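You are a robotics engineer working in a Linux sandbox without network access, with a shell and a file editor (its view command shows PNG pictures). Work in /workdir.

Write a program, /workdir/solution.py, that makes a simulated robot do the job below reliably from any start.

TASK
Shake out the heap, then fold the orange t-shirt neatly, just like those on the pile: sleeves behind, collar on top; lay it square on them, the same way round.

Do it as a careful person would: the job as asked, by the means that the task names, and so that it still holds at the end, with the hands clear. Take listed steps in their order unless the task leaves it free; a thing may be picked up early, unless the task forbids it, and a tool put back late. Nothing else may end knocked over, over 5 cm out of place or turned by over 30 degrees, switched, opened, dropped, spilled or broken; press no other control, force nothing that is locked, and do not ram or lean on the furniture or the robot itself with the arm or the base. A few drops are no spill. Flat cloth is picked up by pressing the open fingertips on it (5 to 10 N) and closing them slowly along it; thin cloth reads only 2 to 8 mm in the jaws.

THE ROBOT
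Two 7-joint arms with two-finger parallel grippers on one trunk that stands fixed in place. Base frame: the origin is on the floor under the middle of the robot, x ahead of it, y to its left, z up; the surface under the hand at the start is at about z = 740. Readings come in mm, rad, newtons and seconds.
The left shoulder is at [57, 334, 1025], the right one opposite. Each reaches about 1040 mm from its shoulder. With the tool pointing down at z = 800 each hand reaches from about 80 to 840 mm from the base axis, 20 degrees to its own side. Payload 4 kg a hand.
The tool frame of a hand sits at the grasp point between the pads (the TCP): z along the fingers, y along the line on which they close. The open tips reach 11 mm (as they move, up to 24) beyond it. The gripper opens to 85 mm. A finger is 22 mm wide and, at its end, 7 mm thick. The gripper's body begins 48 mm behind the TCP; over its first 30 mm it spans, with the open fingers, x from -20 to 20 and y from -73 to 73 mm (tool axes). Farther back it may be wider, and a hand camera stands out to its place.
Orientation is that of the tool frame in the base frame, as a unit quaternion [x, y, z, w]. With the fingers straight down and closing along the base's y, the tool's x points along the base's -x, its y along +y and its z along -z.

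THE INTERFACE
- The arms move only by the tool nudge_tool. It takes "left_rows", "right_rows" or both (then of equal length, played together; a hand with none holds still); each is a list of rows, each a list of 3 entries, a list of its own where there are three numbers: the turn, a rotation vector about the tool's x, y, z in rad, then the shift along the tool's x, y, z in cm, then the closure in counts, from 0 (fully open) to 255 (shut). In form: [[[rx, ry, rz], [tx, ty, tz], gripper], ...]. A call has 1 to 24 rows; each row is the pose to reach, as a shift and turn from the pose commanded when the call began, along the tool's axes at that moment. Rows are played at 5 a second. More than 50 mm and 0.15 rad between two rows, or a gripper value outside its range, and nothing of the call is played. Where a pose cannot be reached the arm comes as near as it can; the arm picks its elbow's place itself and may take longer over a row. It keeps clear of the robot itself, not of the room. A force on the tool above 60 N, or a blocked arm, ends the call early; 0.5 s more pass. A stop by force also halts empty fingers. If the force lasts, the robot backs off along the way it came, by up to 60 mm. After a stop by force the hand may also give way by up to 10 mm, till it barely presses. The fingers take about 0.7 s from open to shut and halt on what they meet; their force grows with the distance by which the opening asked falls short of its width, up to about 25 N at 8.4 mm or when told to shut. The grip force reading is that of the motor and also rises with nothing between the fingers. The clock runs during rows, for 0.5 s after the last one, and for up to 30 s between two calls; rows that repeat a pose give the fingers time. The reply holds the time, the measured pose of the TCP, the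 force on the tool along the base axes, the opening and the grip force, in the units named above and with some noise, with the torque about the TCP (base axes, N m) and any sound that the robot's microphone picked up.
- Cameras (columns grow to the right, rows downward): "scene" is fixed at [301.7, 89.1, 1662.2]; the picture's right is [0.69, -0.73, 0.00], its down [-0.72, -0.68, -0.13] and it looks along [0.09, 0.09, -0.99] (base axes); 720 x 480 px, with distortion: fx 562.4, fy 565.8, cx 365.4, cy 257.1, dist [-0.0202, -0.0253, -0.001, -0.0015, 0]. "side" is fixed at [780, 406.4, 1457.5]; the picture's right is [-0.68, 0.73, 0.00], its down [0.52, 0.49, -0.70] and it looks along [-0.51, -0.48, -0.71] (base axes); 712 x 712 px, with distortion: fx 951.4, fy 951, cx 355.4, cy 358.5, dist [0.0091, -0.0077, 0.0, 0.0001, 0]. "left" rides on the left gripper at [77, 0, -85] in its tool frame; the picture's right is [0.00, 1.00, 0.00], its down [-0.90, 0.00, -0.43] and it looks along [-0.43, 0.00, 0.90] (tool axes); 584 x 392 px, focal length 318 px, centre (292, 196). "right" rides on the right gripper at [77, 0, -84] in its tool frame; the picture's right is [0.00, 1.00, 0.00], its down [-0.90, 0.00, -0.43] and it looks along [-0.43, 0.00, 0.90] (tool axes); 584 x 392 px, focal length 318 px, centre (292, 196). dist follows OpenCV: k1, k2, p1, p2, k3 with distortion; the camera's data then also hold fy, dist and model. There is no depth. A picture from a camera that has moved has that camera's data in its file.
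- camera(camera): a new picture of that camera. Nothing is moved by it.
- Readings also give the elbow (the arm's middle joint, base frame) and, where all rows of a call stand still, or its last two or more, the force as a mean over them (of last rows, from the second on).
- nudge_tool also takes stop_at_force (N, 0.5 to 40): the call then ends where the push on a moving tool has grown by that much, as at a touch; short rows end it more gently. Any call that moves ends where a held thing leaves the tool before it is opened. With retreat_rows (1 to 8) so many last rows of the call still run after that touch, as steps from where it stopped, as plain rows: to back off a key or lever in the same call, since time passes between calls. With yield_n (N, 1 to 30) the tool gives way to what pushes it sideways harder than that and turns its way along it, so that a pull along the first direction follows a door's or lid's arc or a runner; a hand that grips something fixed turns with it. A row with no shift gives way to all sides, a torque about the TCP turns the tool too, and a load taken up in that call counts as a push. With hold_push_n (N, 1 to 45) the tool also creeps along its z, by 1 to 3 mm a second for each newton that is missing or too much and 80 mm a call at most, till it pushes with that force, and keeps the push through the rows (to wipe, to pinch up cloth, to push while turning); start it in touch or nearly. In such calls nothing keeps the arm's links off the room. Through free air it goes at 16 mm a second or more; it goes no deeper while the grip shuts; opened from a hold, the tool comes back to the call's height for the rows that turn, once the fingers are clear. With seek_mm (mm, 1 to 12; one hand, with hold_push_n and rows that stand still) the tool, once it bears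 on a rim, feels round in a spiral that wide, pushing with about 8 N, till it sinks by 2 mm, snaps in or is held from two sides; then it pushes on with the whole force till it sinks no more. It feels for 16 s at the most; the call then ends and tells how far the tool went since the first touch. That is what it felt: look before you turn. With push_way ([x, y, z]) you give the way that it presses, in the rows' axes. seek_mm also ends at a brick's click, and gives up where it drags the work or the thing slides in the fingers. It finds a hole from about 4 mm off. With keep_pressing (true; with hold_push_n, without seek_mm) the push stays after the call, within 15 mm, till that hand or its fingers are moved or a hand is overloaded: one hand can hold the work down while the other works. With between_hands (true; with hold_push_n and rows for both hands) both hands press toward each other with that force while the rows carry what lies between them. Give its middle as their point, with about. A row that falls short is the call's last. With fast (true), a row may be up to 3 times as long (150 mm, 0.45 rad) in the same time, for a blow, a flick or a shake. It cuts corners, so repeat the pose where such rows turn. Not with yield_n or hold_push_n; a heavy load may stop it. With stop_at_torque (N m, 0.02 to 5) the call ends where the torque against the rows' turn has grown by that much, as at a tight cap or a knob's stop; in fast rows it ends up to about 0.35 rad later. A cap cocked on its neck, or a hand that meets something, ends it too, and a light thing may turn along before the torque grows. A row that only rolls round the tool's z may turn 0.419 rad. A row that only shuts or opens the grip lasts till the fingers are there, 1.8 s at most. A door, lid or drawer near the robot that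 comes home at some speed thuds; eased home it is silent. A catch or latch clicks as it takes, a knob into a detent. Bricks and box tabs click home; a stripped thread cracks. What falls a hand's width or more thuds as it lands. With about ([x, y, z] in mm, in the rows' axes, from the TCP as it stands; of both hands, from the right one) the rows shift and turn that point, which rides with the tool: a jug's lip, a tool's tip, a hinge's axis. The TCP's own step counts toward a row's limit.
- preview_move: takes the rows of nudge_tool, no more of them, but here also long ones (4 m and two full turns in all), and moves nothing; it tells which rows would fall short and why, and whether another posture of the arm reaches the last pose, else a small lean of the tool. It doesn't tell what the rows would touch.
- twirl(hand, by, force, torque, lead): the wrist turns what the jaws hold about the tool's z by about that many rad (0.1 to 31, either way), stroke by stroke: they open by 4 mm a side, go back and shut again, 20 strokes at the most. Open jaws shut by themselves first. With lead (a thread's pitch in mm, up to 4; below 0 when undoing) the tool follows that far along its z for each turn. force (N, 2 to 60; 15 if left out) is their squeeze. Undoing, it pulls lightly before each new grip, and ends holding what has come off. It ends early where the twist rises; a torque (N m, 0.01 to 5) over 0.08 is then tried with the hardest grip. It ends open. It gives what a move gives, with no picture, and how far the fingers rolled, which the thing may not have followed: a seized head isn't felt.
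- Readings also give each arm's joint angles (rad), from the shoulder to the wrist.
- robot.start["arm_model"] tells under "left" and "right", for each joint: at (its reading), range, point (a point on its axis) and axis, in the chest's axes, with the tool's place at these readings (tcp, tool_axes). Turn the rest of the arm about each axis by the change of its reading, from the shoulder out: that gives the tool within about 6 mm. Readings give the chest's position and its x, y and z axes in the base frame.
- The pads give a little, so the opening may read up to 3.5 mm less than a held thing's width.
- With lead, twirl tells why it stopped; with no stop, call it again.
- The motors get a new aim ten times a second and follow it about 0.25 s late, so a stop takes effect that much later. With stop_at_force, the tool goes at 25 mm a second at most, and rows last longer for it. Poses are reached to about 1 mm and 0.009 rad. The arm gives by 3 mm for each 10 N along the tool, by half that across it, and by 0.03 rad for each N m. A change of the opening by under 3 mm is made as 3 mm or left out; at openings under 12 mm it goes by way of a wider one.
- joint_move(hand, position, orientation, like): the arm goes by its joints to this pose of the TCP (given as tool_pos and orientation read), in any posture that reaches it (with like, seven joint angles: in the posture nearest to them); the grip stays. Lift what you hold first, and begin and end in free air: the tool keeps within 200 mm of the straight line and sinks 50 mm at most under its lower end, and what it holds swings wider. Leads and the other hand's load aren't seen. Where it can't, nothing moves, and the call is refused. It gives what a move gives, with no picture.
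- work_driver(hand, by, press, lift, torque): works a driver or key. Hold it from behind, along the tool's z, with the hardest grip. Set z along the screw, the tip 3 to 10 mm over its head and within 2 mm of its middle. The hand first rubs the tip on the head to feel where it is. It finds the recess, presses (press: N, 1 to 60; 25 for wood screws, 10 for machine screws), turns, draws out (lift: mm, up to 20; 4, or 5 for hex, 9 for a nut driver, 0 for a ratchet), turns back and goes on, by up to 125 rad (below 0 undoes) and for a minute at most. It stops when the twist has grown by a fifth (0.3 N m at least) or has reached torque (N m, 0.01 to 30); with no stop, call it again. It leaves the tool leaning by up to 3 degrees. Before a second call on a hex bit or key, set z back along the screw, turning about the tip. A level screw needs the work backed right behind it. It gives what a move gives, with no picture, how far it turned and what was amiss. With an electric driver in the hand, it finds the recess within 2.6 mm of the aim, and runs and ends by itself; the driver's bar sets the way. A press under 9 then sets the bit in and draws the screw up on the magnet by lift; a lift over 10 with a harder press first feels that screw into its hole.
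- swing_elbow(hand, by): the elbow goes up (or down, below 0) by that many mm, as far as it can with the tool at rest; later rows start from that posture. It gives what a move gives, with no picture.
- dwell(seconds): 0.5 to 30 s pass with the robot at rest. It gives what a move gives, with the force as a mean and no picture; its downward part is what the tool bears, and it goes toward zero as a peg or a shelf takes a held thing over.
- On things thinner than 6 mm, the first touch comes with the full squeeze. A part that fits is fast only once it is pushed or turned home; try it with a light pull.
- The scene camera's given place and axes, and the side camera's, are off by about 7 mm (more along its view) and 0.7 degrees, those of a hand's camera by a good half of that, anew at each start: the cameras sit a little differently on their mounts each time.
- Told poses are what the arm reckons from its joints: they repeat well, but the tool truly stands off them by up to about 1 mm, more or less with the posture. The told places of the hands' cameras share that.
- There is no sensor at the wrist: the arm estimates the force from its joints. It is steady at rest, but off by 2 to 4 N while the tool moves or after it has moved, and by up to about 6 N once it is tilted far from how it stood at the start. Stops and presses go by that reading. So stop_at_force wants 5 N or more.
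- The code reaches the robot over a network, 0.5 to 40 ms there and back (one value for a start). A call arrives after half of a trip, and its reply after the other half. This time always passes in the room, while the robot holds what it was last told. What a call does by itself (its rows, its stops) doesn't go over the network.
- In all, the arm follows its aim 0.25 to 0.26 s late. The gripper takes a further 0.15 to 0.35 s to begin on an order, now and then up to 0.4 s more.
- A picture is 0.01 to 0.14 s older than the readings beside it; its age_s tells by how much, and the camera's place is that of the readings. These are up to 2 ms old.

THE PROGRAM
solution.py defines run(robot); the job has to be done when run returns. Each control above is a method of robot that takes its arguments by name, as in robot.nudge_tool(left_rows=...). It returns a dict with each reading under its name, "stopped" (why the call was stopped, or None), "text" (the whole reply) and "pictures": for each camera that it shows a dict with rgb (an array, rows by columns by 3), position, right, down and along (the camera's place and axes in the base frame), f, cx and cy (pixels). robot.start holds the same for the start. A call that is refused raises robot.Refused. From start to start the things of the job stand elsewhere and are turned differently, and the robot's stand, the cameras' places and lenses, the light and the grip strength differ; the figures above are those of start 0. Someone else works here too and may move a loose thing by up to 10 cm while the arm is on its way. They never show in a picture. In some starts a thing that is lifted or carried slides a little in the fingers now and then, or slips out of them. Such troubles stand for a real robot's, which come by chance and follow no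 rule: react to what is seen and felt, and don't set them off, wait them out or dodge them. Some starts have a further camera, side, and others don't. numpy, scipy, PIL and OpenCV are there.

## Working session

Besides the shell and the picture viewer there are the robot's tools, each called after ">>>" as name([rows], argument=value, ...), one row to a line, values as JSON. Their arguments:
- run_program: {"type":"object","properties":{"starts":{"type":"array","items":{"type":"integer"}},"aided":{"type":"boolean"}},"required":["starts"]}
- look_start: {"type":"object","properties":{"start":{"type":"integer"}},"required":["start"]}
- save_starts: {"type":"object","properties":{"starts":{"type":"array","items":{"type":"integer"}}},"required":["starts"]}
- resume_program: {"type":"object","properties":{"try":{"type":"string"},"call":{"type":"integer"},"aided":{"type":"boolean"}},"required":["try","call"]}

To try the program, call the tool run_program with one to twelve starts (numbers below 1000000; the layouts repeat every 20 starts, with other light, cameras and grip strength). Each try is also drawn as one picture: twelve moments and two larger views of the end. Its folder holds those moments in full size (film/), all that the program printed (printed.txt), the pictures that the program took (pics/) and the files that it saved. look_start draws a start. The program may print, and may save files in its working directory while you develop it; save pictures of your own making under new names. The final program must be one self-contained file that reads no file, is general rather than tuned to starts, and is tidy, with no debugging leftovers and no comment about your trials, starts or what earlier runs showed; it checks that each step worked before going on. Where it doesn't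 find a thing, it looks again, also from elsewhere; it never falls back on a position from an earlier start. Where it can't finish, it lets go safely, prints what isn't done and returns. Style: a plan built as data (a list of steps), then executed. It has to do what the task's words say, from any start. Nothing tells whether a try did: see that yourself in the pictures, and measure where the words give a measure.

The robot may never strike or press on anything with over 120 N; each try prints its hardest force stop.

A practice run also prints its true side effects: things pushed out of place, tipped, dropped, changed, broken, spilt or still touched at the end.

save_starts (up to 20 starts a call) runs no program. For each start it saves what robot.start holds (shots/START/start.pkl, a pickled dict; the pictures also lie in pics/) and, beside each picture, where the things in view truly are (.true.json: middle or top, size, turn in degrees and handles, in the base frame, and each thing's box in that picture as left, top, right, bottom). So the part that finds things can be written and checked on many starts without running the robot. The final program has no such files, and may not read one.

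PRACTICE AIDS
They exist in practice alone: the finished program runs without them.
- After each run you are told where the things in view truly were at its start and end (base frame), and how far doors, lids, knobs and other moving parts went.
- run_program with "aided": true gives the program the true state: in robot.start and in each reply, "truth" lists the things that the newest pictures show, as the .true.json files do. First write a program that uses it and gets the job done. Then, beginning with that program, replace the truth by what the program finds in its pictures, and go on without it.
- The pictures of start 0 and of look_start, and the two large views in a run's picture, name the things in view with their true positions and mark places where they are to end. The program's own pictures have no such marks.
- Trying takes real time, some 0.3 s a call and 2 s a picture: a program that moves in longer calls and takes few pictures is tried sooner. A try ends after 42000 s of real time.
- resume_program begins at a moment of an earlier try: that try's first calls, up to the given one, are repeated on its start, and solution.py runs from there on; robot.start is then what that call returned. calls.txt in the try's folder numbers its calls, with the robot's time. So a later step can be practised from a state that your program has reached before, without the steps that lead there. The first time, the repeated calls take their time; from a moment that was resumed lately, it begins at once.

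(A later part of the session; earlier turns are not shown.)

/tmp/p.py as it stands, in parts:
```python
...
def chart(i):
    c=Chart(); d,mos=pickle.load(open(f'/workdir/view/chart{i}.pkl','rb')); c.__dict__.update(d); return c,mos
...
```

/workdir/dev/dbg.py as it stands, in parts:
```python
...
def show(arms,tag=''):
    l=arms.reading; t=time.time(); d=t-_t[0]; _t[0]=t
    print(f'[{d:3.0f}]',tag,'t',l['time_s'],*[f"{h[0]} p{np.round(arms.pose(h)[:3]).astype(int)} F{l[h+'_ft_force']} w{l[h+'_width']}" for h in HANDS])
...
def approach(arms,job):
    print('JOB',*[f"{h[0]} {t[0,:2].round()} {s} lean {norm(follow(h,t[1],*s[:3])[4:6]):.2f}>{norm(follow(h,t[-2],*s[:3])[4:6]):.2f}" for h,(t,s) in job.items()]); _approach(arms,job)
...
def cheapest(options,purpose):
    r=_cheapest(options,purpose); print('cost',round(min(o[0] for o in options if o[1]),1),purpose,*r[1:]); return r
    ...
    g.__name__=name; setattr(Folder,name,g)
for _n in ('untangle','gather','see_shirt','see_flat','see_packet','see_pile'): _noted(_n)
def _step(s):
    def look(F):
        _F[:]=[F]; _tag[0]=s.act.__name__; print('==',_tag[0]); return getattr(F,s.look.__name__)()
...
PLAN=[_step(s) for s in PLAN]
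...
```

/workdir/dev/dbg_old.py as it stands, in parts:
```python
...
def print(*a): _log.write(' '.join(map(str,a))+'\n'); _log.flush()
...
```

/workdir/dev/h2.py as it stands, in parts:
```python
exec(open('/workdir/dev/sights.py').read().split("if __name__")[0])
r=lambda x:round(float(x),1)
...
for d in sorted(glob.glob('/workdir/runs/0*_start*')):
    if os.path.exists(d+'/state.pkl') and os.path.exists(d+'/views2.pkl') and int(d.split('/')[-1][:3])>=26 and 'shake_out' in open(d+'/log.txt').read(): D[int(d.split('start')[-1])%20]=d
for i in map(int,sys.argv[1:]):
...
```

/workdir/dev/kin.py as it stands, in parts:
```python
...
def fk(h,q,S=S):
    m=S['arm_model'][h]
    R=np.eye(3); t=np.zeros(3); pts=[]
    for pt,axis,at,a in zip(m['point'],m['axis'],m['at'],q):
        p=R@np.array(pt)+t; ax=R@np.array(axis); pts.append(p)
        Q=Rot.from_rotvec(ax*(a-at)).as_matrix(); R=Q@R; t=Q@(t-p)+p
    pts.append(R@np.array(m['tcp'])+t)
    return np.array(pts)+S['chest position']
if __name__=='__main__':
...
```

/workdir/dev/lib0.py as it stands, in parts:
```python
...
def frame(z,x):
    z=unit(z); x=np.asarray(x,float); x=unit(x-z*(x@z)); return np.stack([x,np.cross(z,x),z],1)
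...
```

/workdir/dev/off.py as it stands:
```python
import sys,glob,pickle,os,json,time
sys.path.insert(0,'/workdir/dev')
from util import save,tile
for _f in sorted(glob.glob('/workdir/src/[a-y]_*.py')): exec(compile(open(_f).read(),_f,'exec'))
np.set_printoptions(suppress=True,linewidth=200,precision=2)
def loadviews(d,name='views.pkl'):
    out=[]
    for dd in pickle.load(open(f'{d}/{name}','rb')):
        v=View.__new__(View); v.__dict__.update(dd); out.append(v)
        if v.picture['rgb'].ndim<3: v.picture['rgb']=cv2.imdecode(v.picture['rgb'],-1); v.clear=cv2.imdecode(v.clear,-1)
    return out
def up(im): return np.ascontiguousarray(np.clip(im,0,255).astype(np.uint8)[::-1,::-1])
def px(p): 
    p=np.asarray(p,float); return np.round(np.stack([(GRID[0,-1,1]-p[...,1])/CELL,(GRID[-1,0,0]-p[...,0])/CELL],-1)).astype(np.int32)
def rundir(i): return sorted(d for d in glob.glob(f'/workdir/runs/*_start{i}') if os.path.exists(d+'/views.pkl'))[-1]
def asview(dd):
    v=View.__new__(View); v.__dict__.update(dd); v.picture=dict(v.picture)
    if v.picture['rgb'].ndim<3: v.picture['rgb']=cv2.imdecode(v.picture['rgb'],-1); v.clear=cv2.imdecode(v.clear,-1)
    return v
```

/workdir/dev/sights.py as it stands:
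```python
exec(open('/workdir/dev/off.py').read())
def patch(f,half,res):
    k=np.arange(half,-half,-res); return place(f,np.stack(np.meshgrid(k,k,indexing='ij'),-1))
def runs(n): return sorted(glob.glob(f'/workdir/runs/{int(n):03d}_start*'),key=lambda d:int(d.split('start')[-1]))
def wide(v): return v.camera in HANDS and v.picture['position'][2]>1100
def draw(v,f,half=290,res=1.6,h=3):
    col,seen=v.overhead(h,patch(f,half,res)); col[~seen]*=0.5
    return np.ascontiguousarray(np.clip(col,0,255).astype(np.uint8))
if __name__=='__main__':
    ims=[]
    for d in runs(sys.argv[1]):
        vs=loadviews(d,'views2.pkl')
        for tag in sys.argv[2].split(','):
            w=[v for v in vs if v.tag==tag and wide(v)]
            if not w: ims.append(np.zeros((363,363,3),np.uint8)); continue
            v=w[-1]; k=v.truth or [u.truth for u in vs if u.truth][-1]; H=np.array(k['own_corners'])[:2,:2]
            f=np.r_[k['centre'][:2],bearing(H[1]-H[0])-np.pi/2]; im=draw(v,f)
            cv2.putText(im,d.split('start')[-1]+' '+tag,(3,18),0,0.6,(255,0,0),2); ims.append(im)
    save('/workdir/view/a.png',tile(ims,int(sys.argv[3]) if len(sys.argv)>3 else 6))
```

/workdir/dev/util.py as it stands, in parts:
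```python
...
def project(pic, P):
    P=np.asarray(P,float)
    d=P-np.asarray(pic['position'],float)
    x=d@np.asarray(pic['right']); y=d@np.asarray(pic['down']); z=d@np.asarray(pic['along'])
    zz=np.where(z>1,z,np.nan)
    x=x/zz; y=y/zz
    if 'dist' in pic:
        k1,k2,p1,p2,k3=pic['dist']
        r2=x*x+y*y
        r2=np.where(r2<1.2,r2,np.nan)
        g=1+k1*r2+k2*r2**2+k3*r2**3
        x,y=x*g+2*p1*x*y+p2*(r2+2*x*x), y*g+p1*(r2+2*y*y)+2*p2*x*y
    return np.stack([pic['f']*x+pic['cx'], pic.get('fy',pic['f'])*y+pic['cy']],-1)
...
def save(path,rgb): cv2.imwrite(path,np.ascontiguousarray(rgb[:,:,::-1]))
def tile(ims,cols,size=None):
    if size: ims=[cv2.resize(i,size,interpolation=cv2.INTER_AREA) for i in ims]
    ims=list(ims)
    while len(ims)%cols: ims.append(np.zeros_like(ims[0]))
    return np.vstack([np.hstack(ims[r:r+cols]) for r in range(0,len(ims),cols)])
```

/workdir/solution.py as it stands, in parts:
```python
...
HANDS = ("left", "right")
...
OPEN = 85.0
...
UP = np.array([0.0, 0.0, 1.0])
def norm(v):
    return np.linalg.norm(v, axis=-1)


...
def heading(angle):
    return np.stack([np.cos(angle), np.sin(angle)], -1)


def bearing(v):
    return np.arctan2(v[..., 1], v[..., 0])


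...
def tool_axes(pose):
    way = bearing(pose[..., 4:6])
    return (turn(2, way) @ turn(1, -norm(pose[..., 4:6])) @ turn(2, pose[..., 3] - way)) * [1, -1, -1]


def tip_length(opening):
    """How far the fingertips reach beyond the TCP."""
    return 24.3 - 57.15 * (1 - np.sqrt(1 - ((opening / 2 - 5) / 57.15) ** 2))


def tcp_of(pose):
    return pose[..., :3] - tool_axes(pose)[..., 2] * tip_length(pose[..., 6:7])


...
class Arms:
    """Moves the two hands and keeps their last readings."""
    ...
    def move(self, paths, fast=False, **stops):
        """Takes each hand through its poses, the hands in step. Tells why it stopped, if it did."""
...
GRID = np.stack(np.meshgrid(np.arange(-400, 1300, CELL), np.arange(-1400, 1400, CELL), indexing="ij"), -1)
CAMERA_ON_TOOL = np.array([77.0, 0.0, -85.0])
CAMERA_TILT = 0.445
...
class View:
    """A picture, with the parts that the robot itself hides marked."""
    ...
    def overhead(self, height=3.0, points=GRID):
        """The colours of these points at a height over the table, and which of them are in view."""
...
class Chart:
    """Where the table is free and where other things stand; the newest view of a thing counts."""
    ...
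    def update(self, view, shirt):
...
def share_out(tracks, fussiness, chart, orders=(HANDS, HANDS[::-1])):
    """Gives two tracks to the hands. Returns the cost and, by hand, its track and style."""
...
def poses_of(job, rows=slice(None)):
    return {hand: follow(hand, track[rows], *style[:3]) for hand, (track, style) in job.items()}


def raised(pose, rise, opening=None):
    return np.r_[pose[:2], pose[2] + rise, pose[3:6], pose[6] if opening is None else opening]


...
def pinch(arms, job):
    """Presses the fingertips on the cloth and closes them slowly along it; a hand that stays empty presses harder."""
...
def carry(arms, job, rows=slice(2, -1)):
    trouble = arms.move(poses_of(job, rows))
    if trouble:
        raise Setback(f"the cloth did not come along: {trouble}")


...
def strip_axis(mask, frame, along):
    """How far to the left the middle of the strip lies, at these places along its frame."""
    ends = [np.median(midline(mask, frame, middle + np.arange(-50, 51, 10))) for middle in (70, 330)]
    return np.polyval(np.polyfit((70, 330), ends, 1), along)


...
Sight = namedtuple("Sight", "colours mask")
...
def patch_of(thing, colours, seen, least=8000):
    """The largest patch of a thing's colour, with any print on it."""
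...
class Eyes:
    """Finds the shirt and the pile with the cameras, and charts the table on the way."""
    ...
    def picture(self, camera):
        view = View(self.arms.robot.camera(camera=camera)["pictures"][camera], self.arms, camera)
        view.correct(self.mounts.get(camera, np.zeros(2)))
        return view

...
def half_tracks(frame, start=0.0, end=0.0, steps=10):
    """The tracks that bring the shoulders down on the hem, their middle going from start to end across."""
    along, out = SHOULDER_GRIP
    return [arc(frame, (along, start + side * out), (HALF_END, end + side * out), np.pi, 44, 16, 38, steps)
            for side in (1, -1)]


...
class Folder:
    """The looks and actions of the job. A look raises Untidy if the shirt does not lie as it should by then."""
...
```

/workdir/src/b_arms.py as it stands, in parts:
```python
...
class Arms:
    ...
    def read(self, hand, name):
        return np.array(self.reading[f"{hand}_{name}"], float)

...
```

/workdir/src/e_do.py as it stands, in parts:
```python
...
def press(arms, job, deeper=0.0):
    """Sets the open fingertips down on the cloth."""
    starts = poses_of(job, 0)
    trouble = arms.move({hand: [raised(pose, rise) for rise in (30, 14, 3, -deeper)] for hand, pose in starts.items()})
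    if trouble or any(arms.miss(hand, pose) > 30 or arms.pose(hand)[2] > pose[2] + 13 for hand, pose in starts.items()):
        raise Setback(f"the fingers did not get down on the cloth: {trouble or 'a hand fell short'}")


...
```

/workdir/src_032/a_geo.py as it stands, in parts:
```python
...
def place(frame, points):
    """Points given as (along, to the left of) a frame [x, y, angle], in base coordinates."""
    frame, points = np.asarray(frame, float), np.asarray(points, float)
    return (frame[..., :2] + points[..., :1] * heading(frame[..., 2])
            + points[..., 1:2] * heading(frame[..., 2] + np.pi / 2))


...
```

```bash
cd /workdir; cat > dev/b.sh <<'E'
python dev/brief.py $1 | sed 's/the shirt //g; s/does not lie flat on its face/notflat/g; s/: it found no way there; nothing moved//g; s/|corner m[0-9.]* |/|/g; s/make_room/room/; s/stand_back/end/; s/Not done:.*/NOTDONE/' | cut -c1-${2:-800}
E
sh dev/b.sh 34
```

```text
80 | |shake c6.8 w4.0/4.4 |spread hem 2.7 c6.9 w3.6/3.2 |side m3.2 c0.7 w3.2 |corner m2.2 c1.0 w2.8 |side m3.0 w4.0/3.2 |room m2.3 [-14,-15,-14] |half m2.3 [-14,-15,-14] c2.1 w3.6/5.6 |line_up [-22,-23,-25,-13,-22,-21] on pile [363. 147.] -58.9 c1.4 |pile c0.6 w7.2 |end [-24,-1,-24,1,-23,-15,-10] on pile [ 1. -0.] 0.5
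82 | |shake c11.0 w4.3/3.7 |spread hem 3.7 c11.5 w4.0/5.3 |side m5.4 w4.3/3.7 |side m2.8 w4.3/4.0 |room m1.9 [-18,-16,-22] c6.6 |half m2.7 [-18,-15,-22] c5.6 w4.3/3.7 |line_up [-16,-21,-8,-3,10,-11] on pile [-340.  330.] -174.9 c2.7 c0.5 |pile c0.6 w7.1 |end [-22,-6,-25,-3,10,-25,1] on pile [ 5. 14.] 4.6
87 | |shake c8.9 w4.8/4.1 |spread hem 2.0 c9.8 w3.0/4.1 |side m2.7 c1.7 w4.8 |corner m2.5 c1.2 w2.2 |side m2.2 c0.2 w4.4 |corner m1.8 c0.1 w5.2 |room m2.5 [-7,-13,-5] |half m2.7 [-7,-13,-4] c4.6 w4.1/4.1 |line_up [-19,-29,-9,-11,-28,-13] on pile [215. 183.] -138.1 c1.3 |pile c0.5 w9.2 |end [-22,-19,-27,-11,-18,-23,-19] on pile [6. 1.] -2.5
90 | |shake c7.0 w4.4/3.9 |spread hem 2.4 c9.2 w3.1/3.1 |side m2.1 w3.1/3.6 |side m2.6 w2.9/4.7 |room m1.8 [-9,-2,-23] |half m1.9 [-9,-3,-23] c6.3 w3.9/3.6 |line_up [-20,-29,-19,-13,-15,-15] on pile [-71. 412.] 169.6 c0.9 |pile c0.5 w9.1 |end [-24,-2,-34,-3,-12,-13,-10] on pile [ 3. -2.] 2.2
91 | |shake c4.8 w3.9/2.1 |spread hem 2.6 c3.4 w2.9/3.9 |side m2.6 w3.9/3.1 |side m2.6 w3.9/3.1 |room m2.7 [-18,-14,-22] |half m2.7 [-17,-14,-21] c1.3 w4.4/4.4 |line_up [-22,-28,-14,-11,-27,-21] on pile [182. 304.] -31.8 c0.6 |pile c0.6 w7.5 |end [-21,-26,-19,-11,-33,-25,-22] on pile [ 3. -1.] -0.9
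92 | |shake c4.5 w4.4/2.8 |spread hem 4.0 c4.7 w4.4/4.0 |side m3.9 c0.3 w4.4 |corner m4.2 c0.1 w3.2 |side m1.2 w3.2/4.4 |room m1.3 [-10,-13,-16] |half m1.3 [-10,-13,-16] c3.0 w4.0/3.6 |line_up [-23,-30,-12,-11,-23,-3] on pile [134. 369.] 142.2 c0.9 |pile c0.6 w9.2 |end [-24,-13,-29,-9,-26,-11,-19] on pile [4. 1.] 1.6
93 | |shake c3.6 w4.0/4.0 |spread hem 2.4 c3.8 w3.2/3.6 |side m3.5 w4.4/2.8 |side m3.4 w3.2/3.6 |room m3.8 [-24,-14,-19] |half m3.8 [-24,-14,-19] c1.8 w4.0/3.6 |line_up [-22,-21,-27,-14,-32,-19] on pile [110. 247.] -87.0 c0.5 |pile c0.5 w9.2 |end [-23,-7,-35,-10,-28,-21,-14] on pile [-0.  1.] 3.0
95 | |shake c9.4 w3.2/3.5 |spread hem 2.1 c12.2 w2.4/4.5 |side m2.9 c0.9 w3.5 |corner m1.8 c0.2 w3.5 |side m2.1 c0.2 w3.5 |corner m1.9 c0.2 w3.5 |room m2.0 [-10,-14,-16] c21.3 |half m1.9 [-7,-13,-17] c8.0 w4.5/4.8 |line_up [-24,-22,-25,-13,-28,-23] on pile [ 82. 196.] -86.6 c2.2 |pile c0.6 w7.2 |end [-24,-10,-33,-10,-27,-19,-10] on pile [6. 8.] -2.7
96 | |shake c8.1 w4.4/4.0 |spread hem 2.1 c10.8 w3.6/4.4 |side m4.2 w2.8/3.2 |side m4.3 w2.8/3.2 |room m4.2 [-25,-12,-11] c6.4 |half m3.5 [-22,-13,-12] c5.7 w5.2/4.4 |line_up [7,-33,-13,-11,-27,-25] on pile [ 48. 515.] 134.3 c1.7 |pile c0.5 w10.0 |end [-7,6,-32,2,-18,-23,10] on pile [-1.  8.] 4.6
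97 | |shake c13.0 w2.9/3.9 |spread hem 1.5 c12.6 w3.6/3.6 |side m1.8 c0.1 w3.9 |corner m1.9 c0.2 w3.1 |side m1.6 c0.7 w3.9 |corner m2.0 c0.4 w2.3 |room m1.7 [-8,-12,-18] c16.5 |half m2.4 [-9,-15,-17] c3.8 w4.4/4.4 |line_up [-20,-35,-6,-10,-26,-23] on pile [-71. 199.] -72.0 c9.3 |pile c0.5 w8.8 |end [-17,-33,-10,-11,-14,-23,-15] on pile [-4. -5.] 3.2
98 | |shake c7.3 w3.7/3.3 |spread hem 2.5 c6.6 w3.7/3.7 |side m4.8 c0.2 w2.2 |corner m3.6 c0.9 w3.3 |side m3.7 c0.1 w3.7 |corner m4.2 c1.3 w4.1 |room m4.4 [-21,-12,-18] c3.2 |half m4.3 [-20,-13,-19] c1.7 w4.4/3.7 |line_up [-22,4,-47,-9,-30,-25] on pile [-24. 521.] 74.5 c1.3 |pile c0.6 w6.7/75.1 |end [-21,22,-65,-10,-20,-21,8] on pile [ 8. -6.] -8.4
99 | |shake c6.8 w4.9/4.1 |spread hem 3.6 c8.7 w4.9/4.3 |side m4.8 c1.6 w4.1 |corner m4.4 c0.8 w3.5 |side m2.8 w4.9/3.2 |room m2.3 [-15,-14,-22] c3.3 |half m1.5 [-17,-14,-22] c2.2 w3.5/6.4 |line_up [-22,-23,-19,-10,-32,-23] on pile [ 56. 504.] 74.3 c0.8 |pile c0.5 w8.4 |end [-13,-23,-21,-11,-17,-17,-16] on pile [-5. -3.] 3.5
```

```bash
cd /workdir && cat > dev/pk.py <<'E'
exec(open('/workdir/dev/sights.py').read().split("if __name__")[0])
# usage: pk.py runs starts|all tags : a column per start, a row per tag (tag:n for the n-th look), in the found frame
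cols=[]; N=int(os.environ.get('N',270))
for n in sys.argv[1].split(','):
  for d in runs(n):
    s=d.split('start')[-1]
    if sys.argv[2]!='all' and s not in sys.argv[2].split(','): continue
    vs=pickle.load(open(d+'/views2.pkl','rb')); ims=[]
    for tag in sys.argv[3].split(','):
        tag,i=(tag+':0').split(':')[:2]; w=[v for v in vs if v['tag']==tag and v['look'] and v['look']!='see_pile']
        try: v=asview(w[int(i)])
        except IndexError: ims.append(np.zeros((N,N,3),np.uint8)); continue
        if v.look=='see_packet': h=66 if tag=='stand_back' else 12; half=165; f=v.pile if h>60 else v.frame
        else: h=5; half=250 if v.look=='see_flat' else 330; f=np.r_[place(v.frame,(215,0)),v.frame[2]]
        im=np.ascontiguousarray(draw(v,f,half,2*half/N,h)[:N,:N]); k=N/2/half
        if h>60: cv2.rectangle(im,(int(N/2-94.5*k),int(N/2-114*k)),(int(N/2+94.5*k),int(N/2+114*k)),(0,0,255),1)
        cv2.putText(im,s,(3,18),0,0.6,(255,0,0),2); ims.append(im)
    cols.append(np.vstack(ims))
save('/workdir/view/a.png',tile(cols,int(sys.argv[4]) if len(sys.argv)>4 else len(cols)))
E
N=260 python dev/pk.py 34 80,82,87,90,92,96,98 fold_side,fold_in_half,line_up,lay_on_pile,stand_back; for s in 80 82 87 90 92 96 98; do echo $s $(grep -A4 "== fold_in_half" runs/034_start$s/log.txt | grep JOB); done
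```

```text
80 JOB l [614. 182.] [2.88 0. 0. 0.9 ] lean 0.07>0.90 r [516. 93.] [ 0.52 -0.3 0. 0. ] lean 0.27>0.63
82 JOB l [873. 139.] [-0.79 0. 1. 0.45] lean 0.56>0.00 r [825. 17.] [-0.26 0.3 0. 0.45] lean 0.83>0.52
87 JOB l [ 773. -264.] [-2.88 0. 0. 0.45] lean 0.87>1.17 r [ 865. -359.] [-2.62 0. 0. 0.45] lean 0.36>0.35
90 JOB l [793. -94.] [-2.36 0. 0. 0.45] lean 0.56>0.35 r [ 756. -220.] [-2.88 -0.3 1. 0. ] lean 0.30>0.30
92 JOB l [808. 244.] [-0.26 0. 0. 0.45] lean 0.29>0.35 r [743. 129.] [0.26 0.3 0. 0.45] lean 0.90>0.54
96 JOB l [898. -57.] [-1.05 0. 0. 0.45] lean 0.79>0.35 r [ 817. -161.] [0. 0.3 0. 0.45] lean 0.64>0.46
98 JOB l [609. 230.] [ 0.26 -0.3 0. 0.9 ] lean 0.29>0.52 r [491. 172.] [-3.14 0. 0. 0.45] lean 0.07>0.79
```

View /workdir/view/a.png

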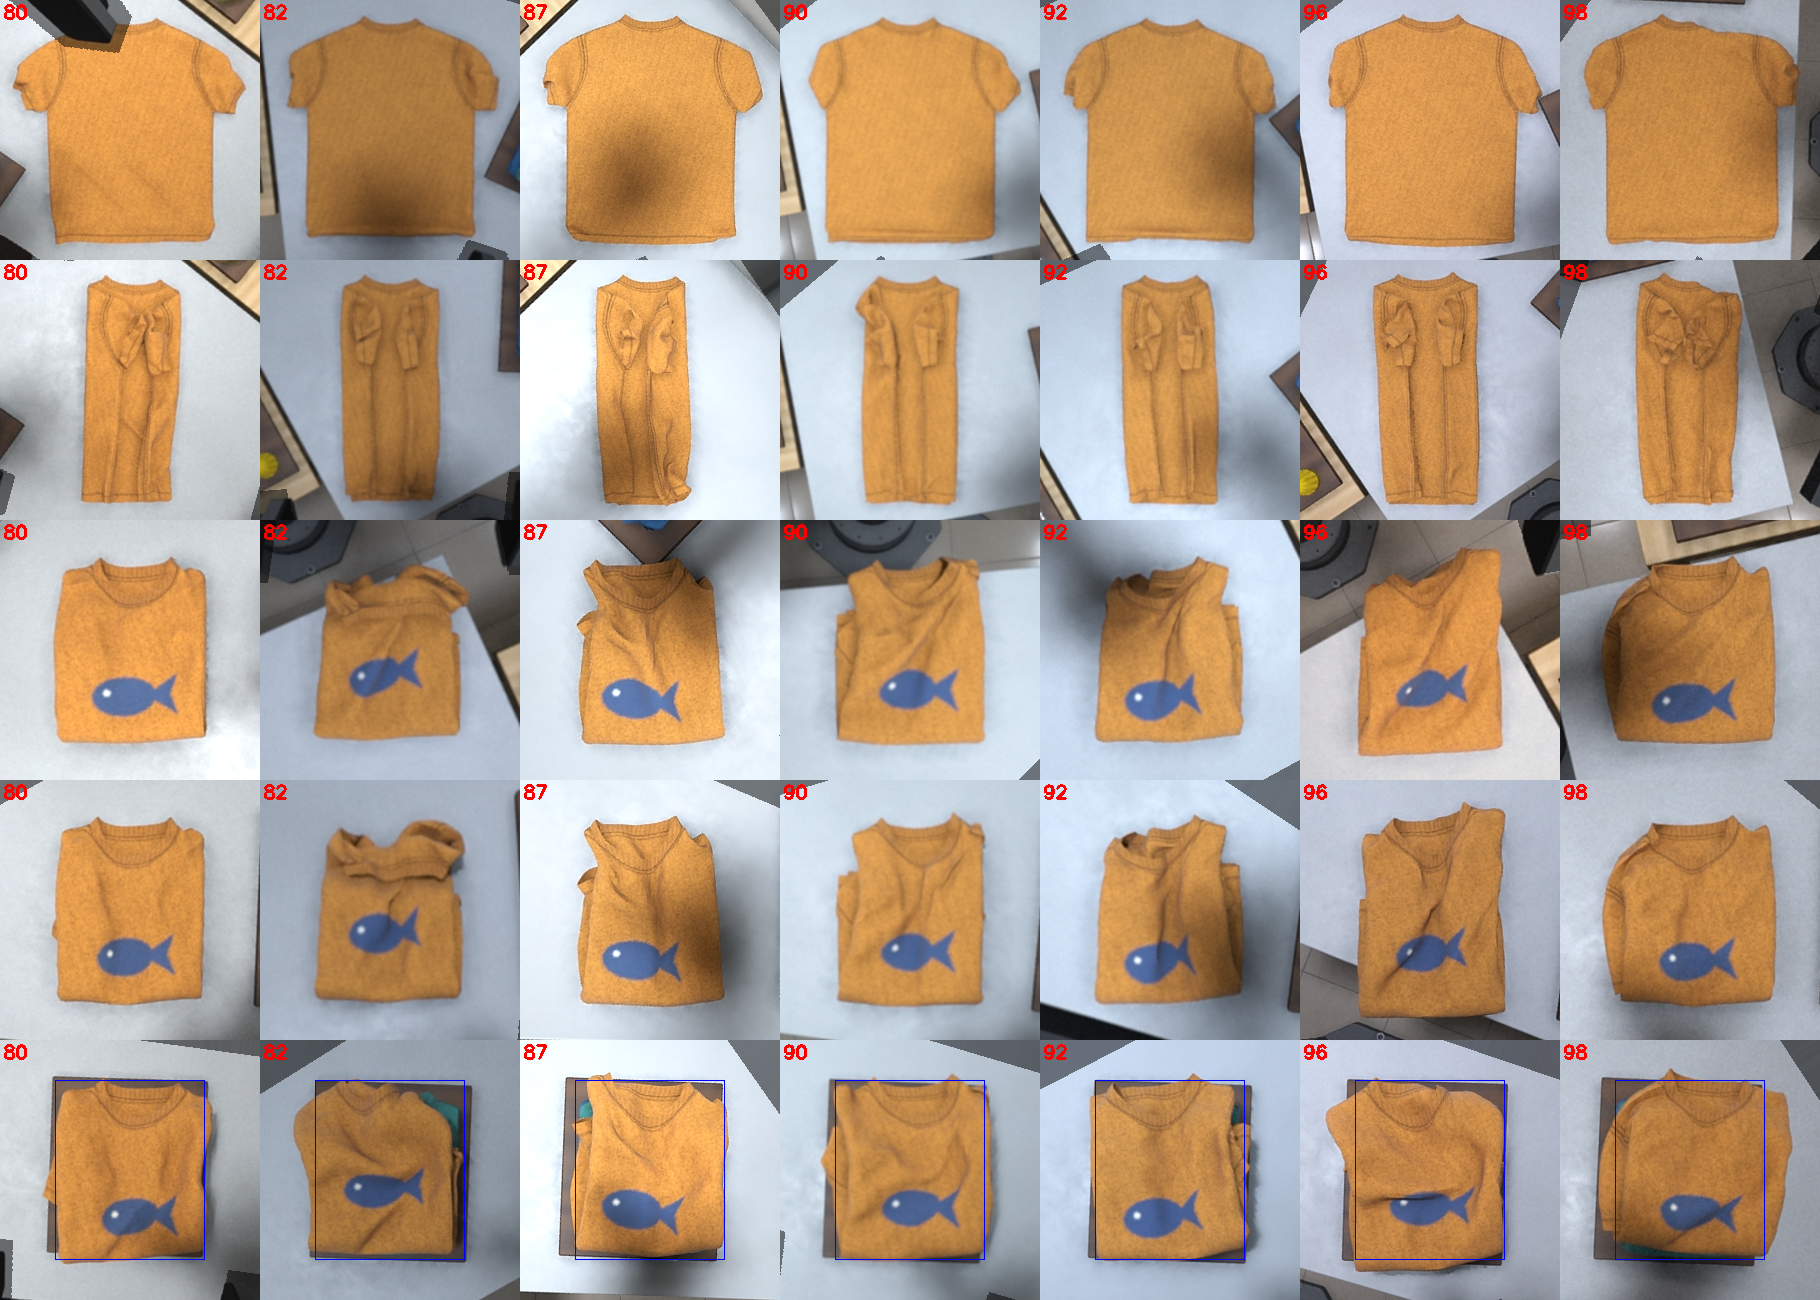

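```bash
cd /workdir && cat dev/y1.py | cut -c1-200 | head -30; grep -A9 "== fold_in_half" runs/034_start82/log.txt | cut -c1-150; awk '$0 ~ /nudge|joint|camera/' runs/034_start82/calls.txt | sed -n 78,98p | cut -c1-80; ls runs/034_start82/pics | head -5
```

```text
def run(robot):
    F=restore(robot,'027_start48'); A=F.arms; print(os.getcwd(),number())
    F.eyes.places['shirt']=np.array([683.,-213]); _tag[0]='before'
    sight=F.see_packet(); P=F.pile; side=1
    half=np.median(edge(sight.mask,F.frame,np.arange(-20,21,10.0),-side))
    a0=-15; e=local(P,place(F.frame,(a0,-half)))
    A.travel('left',watch_pose(np.r_[place(P,(-290,e[1])),TABLE+175],np.r_[place(P,(0,e[1]-20)),TABLE+20]),slack=400)
    w,tilt,out=56,0.2,12
    left=heading(P[2]+ACROSS)
    def pose(l,h,t,o,a=e[0]): return np.r_[place(P,(a,l)),TABLE+h,P[2],t*left,o]
    c=e[1]-out+w/2
    h0=(w/2+7)*np.sin(tilt)-1.5
    A.travel('right',pose(c,HOVER,tilt,w))
    A.move({'right':[pose(c,h0+r,tilt,w) for r in (30,14,3,0,0)]}); shot(A,'left','pressed')
    for o in (42,28,14):
        A.move({'right':[pose(c,(o/2+7)*np.sin(tilt)-1,tilt,o)]*2}); shot(A,'left',f'w{o}')
    A.move({'right':[pose(c,3,tilt,0)]*3}); shot(A,'left','shut')
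    T=draw_track(P,(e[0],c),(a0,-(half-9)))
    rows=[np.r_[r[:2],TABLE+r[2],P[2],0,0,0] for r in T[1:]]
    for part in (rows[:2],rows[2:4],rows[4:6],rows[6:8],rows[8:]):
        A.move({'right':part}); shot(A,'left','draw')
    let_go(A,{'right':-20*left},30); shot(A,'left','let go')
    F.eyes.places['shirt']=P[:2]; steps(F,'inspect')
== fold_in_half
flat [471.22 226.48  -0.38] 2.7313893 [] L [83. 86. 89. 89. 90. 92. 92. 91.] R [81. 85. 90. 90. 90. 88. 90. 91.]
NOTE [-18,-15,-22]
cost 5.6 fold the shirt in half
JOB l [873. 139.] [-0.79  0.    1.    0.45] lean 0.56>0.00 r [825.  17.] [-0.26  0.3   0.    0.45] lean 0.83>0.52
[ 19] approach t 287.9 l p[874 140 857] F[0.5, 1.3, 0.7] w44.3 r p[825  18 858] F[1.4, 1.5, 0.2] w44.0
[ 16] press t 289.6 l p[874 140 751] F[-0.9, 1.3, 7.9] w45.0 r p[825  16 750] F[2.6, 0.3, 3.1] w44.0
[ 64] pinch t 292.5 l p[854 146 749] F[2.9, 0.1, 8.0] w4.3 r p[805  25 750] F[4.3, 0.2, 4.1] w3.7
[102] carry t 297.2 l p[491 291 755] F[0.8, -2.2, 2.1] w4.0 r p[443 167 761] F[2.1, 1.7, 2.5] w3.7
[ 57] let_go t 300.9 l p[458 302 887] F[1.1, 0.3, 0.4] w58.0 r p[409 179 894] F[0.8, -0.1, 0.2] w58.3
78 201.4 s nudge_tool
79 204.3 s nudge_tool
80 206.6 s nudge_tool
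81 210.0 s nudge_tool
82 213.9 s nudge_tool
83 217.7 s nudge_tool
84 217.7 s camera
85 236.5 s joint_move
86 236.5 s camera
87 268.2 s nudge_tool
88 270.2 s nudge_tool
89 271.3 s nudge_tool
90 272.8 s nudge_tool
91 274.1 s nudge_tool
92 277.3 s nudge_tool
93 279.4 s nudge_tool
94 281.3 s nudge_tool
95 281.3 s camera
96 283.9 s nudge_tool
97 286.0 s nudge_tool
98 287.9 s nudge_tool
000_left.json
000_left.png
000_right.json
000_right.png
000_scene.json
```

```bash
cd /workdir && grep -n -A12 "def restore\|def shot\|def watch_pose\|def number" dev/dbg_old.py | cut -c1-220 | head -50; grep -n "^[0-9]* 2[89][0-9]\.\|^[0-9]* 30[0-9]\." runs/034_start82/calls.txt | cut -d: -f2 | paste -s; python -c "
import pickle;print(pickle.load(open('/workdir/shots/2/start.pkl','rb'))['pictures'].keys())"; ls runs/034_start82/pics | grep 000; ls runs/034_start96/pics | grep 000_s
```

```text
69:def number(): return max(int(os.path.basename(d)[:3]) for d in glob.glob('/workdir/runs/[0-9]*'))
70:def restore(robot,run):
71-    F=Folder.__new__(Folder); F.arms=Arms(robot); fix(F.arms)
72-    E=F.eyes=Eyes.__new__(Eyes); E.arms=F.arms; F.chart=E.chart=Chart(); E.chart.update=lambda *a:None
73-    F.chart.room,F.chart.to_things,F.pile,F.frame=pickle.load(open(f'/workdir/runs/{run}/state.pkl','rb'))
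74-    E.mounts={h:np.zeros(2) for h in HANDS}
75-    for l in open(f'/workdir/runs/{run}/log.txt'):
76-        if l.startswith('mount'): E.mounts[l.split()[1]]=np.array(re.findall(r'-?[\d.]+',l),float)
77-    k=shirt_truth(robot.camera(camera='scene')) or shirt_truth(robot.start)
78-    E.places={'pile':F.pile[:2]}
79-    if k: E.places['shirt']=np.array(k['centre'][:2])
80-    E.shirt=None; F.places={}; F.open_sides=[]
81-    return F
82:def watch_pose(eye,target):
83-    d=np.array(target,float)-eye; way=bearing(d); lean=np.arctan2(norm(d[:2]),-d[2])+CAMERA_TILT
84-    pose=np.r_[eye,way,lean*heading(way),OPEN]; pose[:3]+=tool_axes(pose)@(UP*tip_length(OPEN)-CAMERA_ON_TOOL); return pose
85-_shots=[0]
86:def shot(arms,cam,tag=''):
87-    im=arms.robot.camera(camera=cam)['pictures'][cam]['rgb']; im=np.ascontiguousarray(im[...,::-1]); cv2.putText(im,tag,(100,50),0,0.6,(0,0,255),2)
88-    cv2.imwrite(f'shot{_shots[0]:02d}.png',im); _shots[0]+=1; show(arms,tag)
94 281.3 s nudge_tool	95 281.3 s camera	96 283.9 s nudge_tool	97 286.0 s nudge_tool	98 287.9 s nudge_tool	99 287.9 s camera	100 288.0 s camera	101 289.6 s nudge_tool	102 292.5 s nudge_tool	103 297.2 s nudge_tool	104 300.9 s nudge_tool	105 304.5 s nudge_tool	106 307.2 s nudge_tool	107 307.2 s camera	108 309.2 s nudge_tool
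dict_keys(['scene', 'right', 'left', 'side'])
000_left.json
000_left.png
000_right.json
000_right.png
000_scene.json
000_scene.png
000_side.json
000_side.png
000_scene.json
000_scene.png
000_side.json
000_side.png
```

```bash
cd /workdir && cat > dev/lab.py <<'E'

import os,glob,re
def restore(robot,run,tag,i=0):
    F=Folder.__new__(Folder); F.arms=A=Arms(robot)
    for h in HANDS:
        w=float(A.read(h,'width')); A.opening[h]=0.0 if w<14 else min(w,OPEN)
    E=F.eyes=Eyes.__new__(Eyes); E.arms=A; F.chart=E.chart=Chart(); E.chart.update=lambda *a:None
    F.chart.room,F.chart.to_things,F.pile,_=pickle.load(open(f'/workdir/runs/{run}/state.pkl','rb'))
    vs=pickle.load(open(f'/workdir/runs/{run}/views2.pkl','rb')); E.mounts={}
    for v in vs:
        if v['camera'] in HANDS: v['off']=tool_axes(v['tip']).T@(v['picture']['position']-tcp_of(v['tip']))
    for h in HANDS:
        w=[v for v in vs if v['camera']==h]; d=tool_axes(w[-1]['tip'])@(w[-1]['off']-w[0]['off']); E.mounts[h]=np.array([d@w[-1]['picture']['right'],d@w[-1]['picture']['down']])
    dd=[v for v in vs if v['tag']==tag and v['look'] and v['look']!='see_pile'][i]
    v=View.__new__(View); v.__dict__.update(dd); v.picture['rgb']=cv2.imdecode(v.picture['rgb'],-1); v.clear=cv2.imdecode(v.clear,-1)
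    col,seen=v.overhead(5); sight=Sight(col,patch_of('shirt',col,seen)); F.frame,F.pile=v.frame,v.pile
    E.places={'pile':F.pile[:2],'shirt':GRID[sight.mask].mean(0)}; E.shirt=sight.mask; E.sights={}; E.check_unmoved=lambda *a:None
    F.places={}; F.open_sides=[]; F.creases=[]; F.doubled=False; F.leeway=-2; F.last_held=np.zeros((1,2)); _F[:]=[F]
    return F,sight
_shots=[]
def shot(arms,cam,tag='',at=None,half=170):
    p=arms.robot.camera(camera=cam)['pictures'][cam]; im=p['rgb']
    if at is not None:
        p={k:np.asarray(v) for k,v in p.items()}; c=project(p,np.array(at,float)); r=half*p['f']/((at-p['position'])@p['along'])
        im=cv2.warpAffine(im,np.array([[150/r,0,150-c[0]*150/r],[0,150/r,150-c[1]*150/r]]),(300,300),flags=cv2.INTER_CUBIC)
    im=np.ascontiguousarray(im[...,::-1]); cv2.putText(im,tag,(5,20),0,0.6,(0,0,255),2)
    cv2.imwrite(f'shot{len(_shots):02d}.png',im); _shots.append(im); show(arms,tag)
def watch_pose(eye,target):
    d=np.array(target,float)-eye; way=bearing(d); lean=np.arctan2(norm(d[:2]),-d[2])+CAMERA_TILT
    pose=np.r_[eye,way,lean*heading(way),OPEN]; pose[:3]+=tool_axes(pose)@(UP*tip_length(OPEN)-CAMERA_ON_TOOL); return pose
def steps(F,*idx):
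    for i in idx: PLAN[i].act(F,PLAN[i].look(F))
def start_no(robot):
    c=np.array(robot.start['chest position']); 
    return None
_judge=lambda *a,**k: None
E
cat > dev/z1.py <<'E'
def _run(robot):
    F,sight=restore(robot,'034_start82','fold_in_half'); A=F.arms
    start, end = strip_axis(sight.mask, F.frame, (350, 50))
    job,=cheapest([share_out(half_tracks(F.frame, start, end), 4, F.chart)], "fold")
    def S(t): shot(A,'side',t,(A.pose('left')[:3]+A.pose('right')[:3])/2-[0,0,20],150)
    approach(A,job); pinch(A,job); S('pinched')
    for a,b in ((2,5),(5,8),(8,10),(10,11),(11,12)): carry(A,job,slice(a,b)); S(f'row {b-1}')
    ends=poses_of(job,-1)
    A.move({h:[raised(A.pose(h,e[3]),5,22)]*4 for h,e in ends.items()}); S('open')
    A.move(ends); S('brushed')
    A.move({h:[raised(e,10,58)]*4 for h,e in ends.items()}); S('wide')
    A.move({h:raised(e,50,58) for h,e in ends.items()}); S('up')
    A.move({h:raised(e,110,58) for h,e in ends.items()}); S('up2')
    shot(A,'side','end',np.r_[place(F.frame,(50,0)),750],200)
E
cat > dev/mkl.sh <<'E'
#!/bin/sh
cd /workdir; cat src/[a-y]_*.py dev/dbg.py dev/lab.py dev/$1.py > solution.py; python -c "import ast;ast.parse(open('solution.py').read())"
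E
cat > dev/sh.py <<'E'
import sys,glob,cv2; sys.path.insert(0,'/workdir/dev')
from util import tile
ds=sorted(glob.glob('/workdir/runs/[0-9]*'))[-int(sys.argv[2]) if len(sys.argv)>2 else -1:]; print(ds)
cv2.imwrite('/workdir/view/a.png',tile([cv2.imread(f) for d in ds for f in sorted(glob.glob(d+'/shot*.png'))],int(sys.argv[1])))
E
chmod +x dev/mkl.sh; dev/mkl.sh z1
```

```text
(no output)
```

>>> resume_program(try="034_start82", call=95, aided=true)

```text
start 82: the program ran to its end; ended at 308 s after 27 calls; force stops 0; side effects: none; picture: runs/035_start82/film.png
truly, at the start (base frame, mm): small orange t-shirt middle [651.0, 142.0, 772.0], its own corners (two of the hem, then the upper outer ends) [[729.0, 158.0, 741.0], [658.0, 140.0, 741.0], [589.0, 233.0, 741.0], [716.0, 74.0, 741.0]], the middle of its top edge [565.0, 154.0, 745.0], 21% lying open; squeezer cone middle [623.0, 419.0, 773.0], turned -83.0 degrees; squeezer beaker middle [655.0, 528.0, 787.0], turned -83.0 degrees; pip ring middle [710.0, 429.0, 759.0], turned -83.0 degrees; squeezer board middle [721.0, 487.0, 746.0], turned -83.0 degrees; squeezer cover middle [812.0, 438.0, 785.0], turned -83.0 degrees; squeezer strainer middle [779.0, 548.0, 765.0], turned -83.0 degrees; folded teal t-shirt middle [692.0, -222.0, 783.0], turned -113.0 degrees; folded blue t-shirt middle [700.0, -218.0, 762.0], turned -116.0 degrees
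truly, at the end (base frame, mm): small orange t-shirt middle [499.0, 210.0, 755.0], its own corners (two of the hem, then the upper outer ends) [[467.0, 199.0, 747.0], [490.0, 260.0, 751.0], [421.0, 270.0, 744.0], [455.0, 175.0, 754.0]], the middle of its top edge [463.0, 234.0, 769.0], 25% lying open; squeezer cone middle [623.0, 419.0, 773.0], turned -83.0 degrees; pip ring middle [710.0, 429.0, 759.0], turned -83.0 degrees; squeezer beaker middle [655.0, 528.0, 787.0], turned -83.0 degrees; squeezer board middle [721.0, 487.0, 746.0], turned -83.0 degrees; squeezer cover middle [812.0, 438.0, 785.0], turned -83.0 degrees; squeezer strainer middle [779.0, 548.0, 765.0], turned -83.0 degrees
```

```bash
cd /workdir; python dev/sh.py 6
```

```text
['/workdir/runs/035_start82']
```

View /workdir/view/a.png

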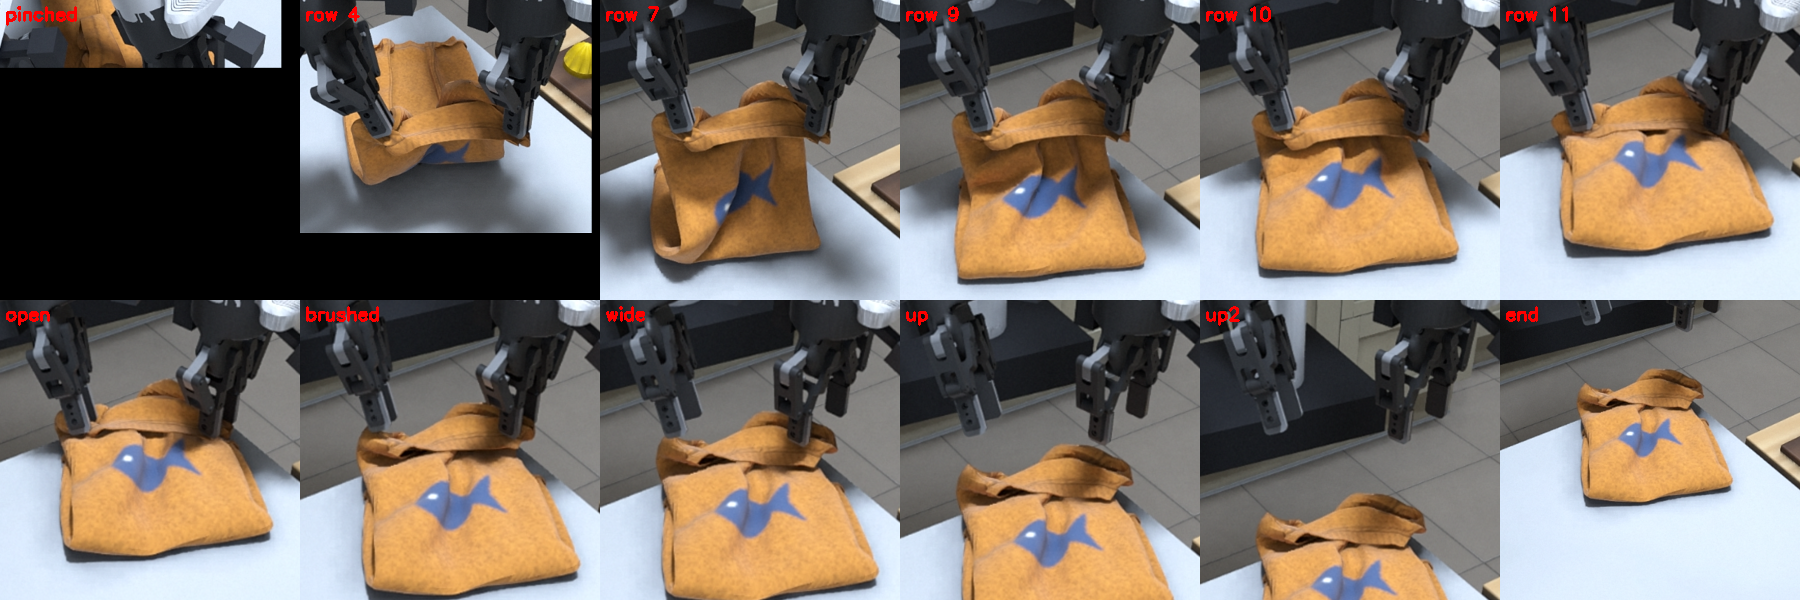

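```bash
cd /workdir && cat >> dev/lab.py <<'E'
def hshot(A,t):
    for h in HANDS: shot(A,h,h[0]+' '+t,A.pose(h)[:3],95)
E
cat > dev/z1.py <<'E'
def _run(robot):
    F,sight=restore(robot,'034_start82','fold_in_half'); A=F.arms
    start, end = strip_axis(sight.mask, F.frame, (350, 50))
    job,=cheapest([share_out(half_tracks(F.frame, start, end), 4, F.chart)], "fold")
    approach(A,job); press(A,job); hshot(A,'pressed')
    P=poses_of(job,slice(2))
    for p in (0.35,0.7,1): A.move({h:[o+p*(s-o)]*3 for h,(o,s) in P.items()}); hshot(A,str(p))
    carry(A,job,slice(2,3)); hshot(A,'row2'); carry(A,job,slice(3,5)); hshot(A,'row4')
E
dev/mkl.sh z1
```

```text
(no output)
```

>>> resume_program(try="034_start82", call=95)

```text
start 82: the program ran to its end; ended at 297 s after 21 calls; force stops 0; side effects: small tee is still touched; picture: runs/036_start82/film.png
truly, at the start (base frame, mm): small orange t-shirt middle [651.0, 142.0, 772.0], its own corners (two of the hem, then the upper outer ends) [[729.0, 158.0, 741.0], [658.0, 140.0, 741.0], [589.0, 233.0, 741.0], [716.0, 74.0, 741.0]], the middle of its top edge [565.0, 154.0, 745.0], 21% lying open; squeezer cone middle [623.0, 419.0, 773.0], turned -83.0 degrees; squeezer beaker middle [655.0, 528.0, 787.0], turned -83.0 degrees; pip ring middle [710.0, 429.0, 759.0], turned -83.0 degrees; squeezer board middle [721.0, 487.0, 746.0], turned -83.0 degrees; squeezer cover middle [812.0, 438.0, 785.0], turned -83.0 degrees; squeezer strainer middle [779.0, 548.0, 765.0], turned -83.0 degrees; folded teal t-shirt middle [692.0, -222.0, 783.0], turned -113.0 degrees; folded blue t-shirt middle [700.0, -218.0, 762.0], turned -116.0 degrees
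truly, at the end (base frame, mm): small orange t-shirt middle [641.0, 153.0, 792.0], its own corners (two of the hem, then the upper outer ends) [[472.0, 201.0, 760.0], [496.0, 257.0, 755.0], [686.0, 190.0, 856.0], [667.0, 71.0, 811.0]], the middle of its top edge [747.0, 125.0, 875.0], 37% lying open; pip ring middle [710.0, 429.0, 759.0], turned -83.0 degrees; folded teal t-shirt middle [692.0, -222.0, 783.0], turned -113.0 degrees; squeezer cone middle [623.0, 419.0, 773.0], turned -83.0 degrees; folded blue t-shirt middle [700.0, -218.0, 762.0], turned -116.0 degrees; linen board middle [698.0, -220.0, 746.0], turned -114.0 degrees; squeezer board middle [721.0, 487.0, 746.0], turned -83.0 degrees; squeezer beaker middle [655.0, 528.0, 787.0], turned -83.0 degrees; squeezer strainer middle [779.0, 548.0, 765.0], turned -83.0 degrees
```

```bash
cd /workdir; python dev/sh.py 6
```

```text
['/workdir/runs/036_start82']
```

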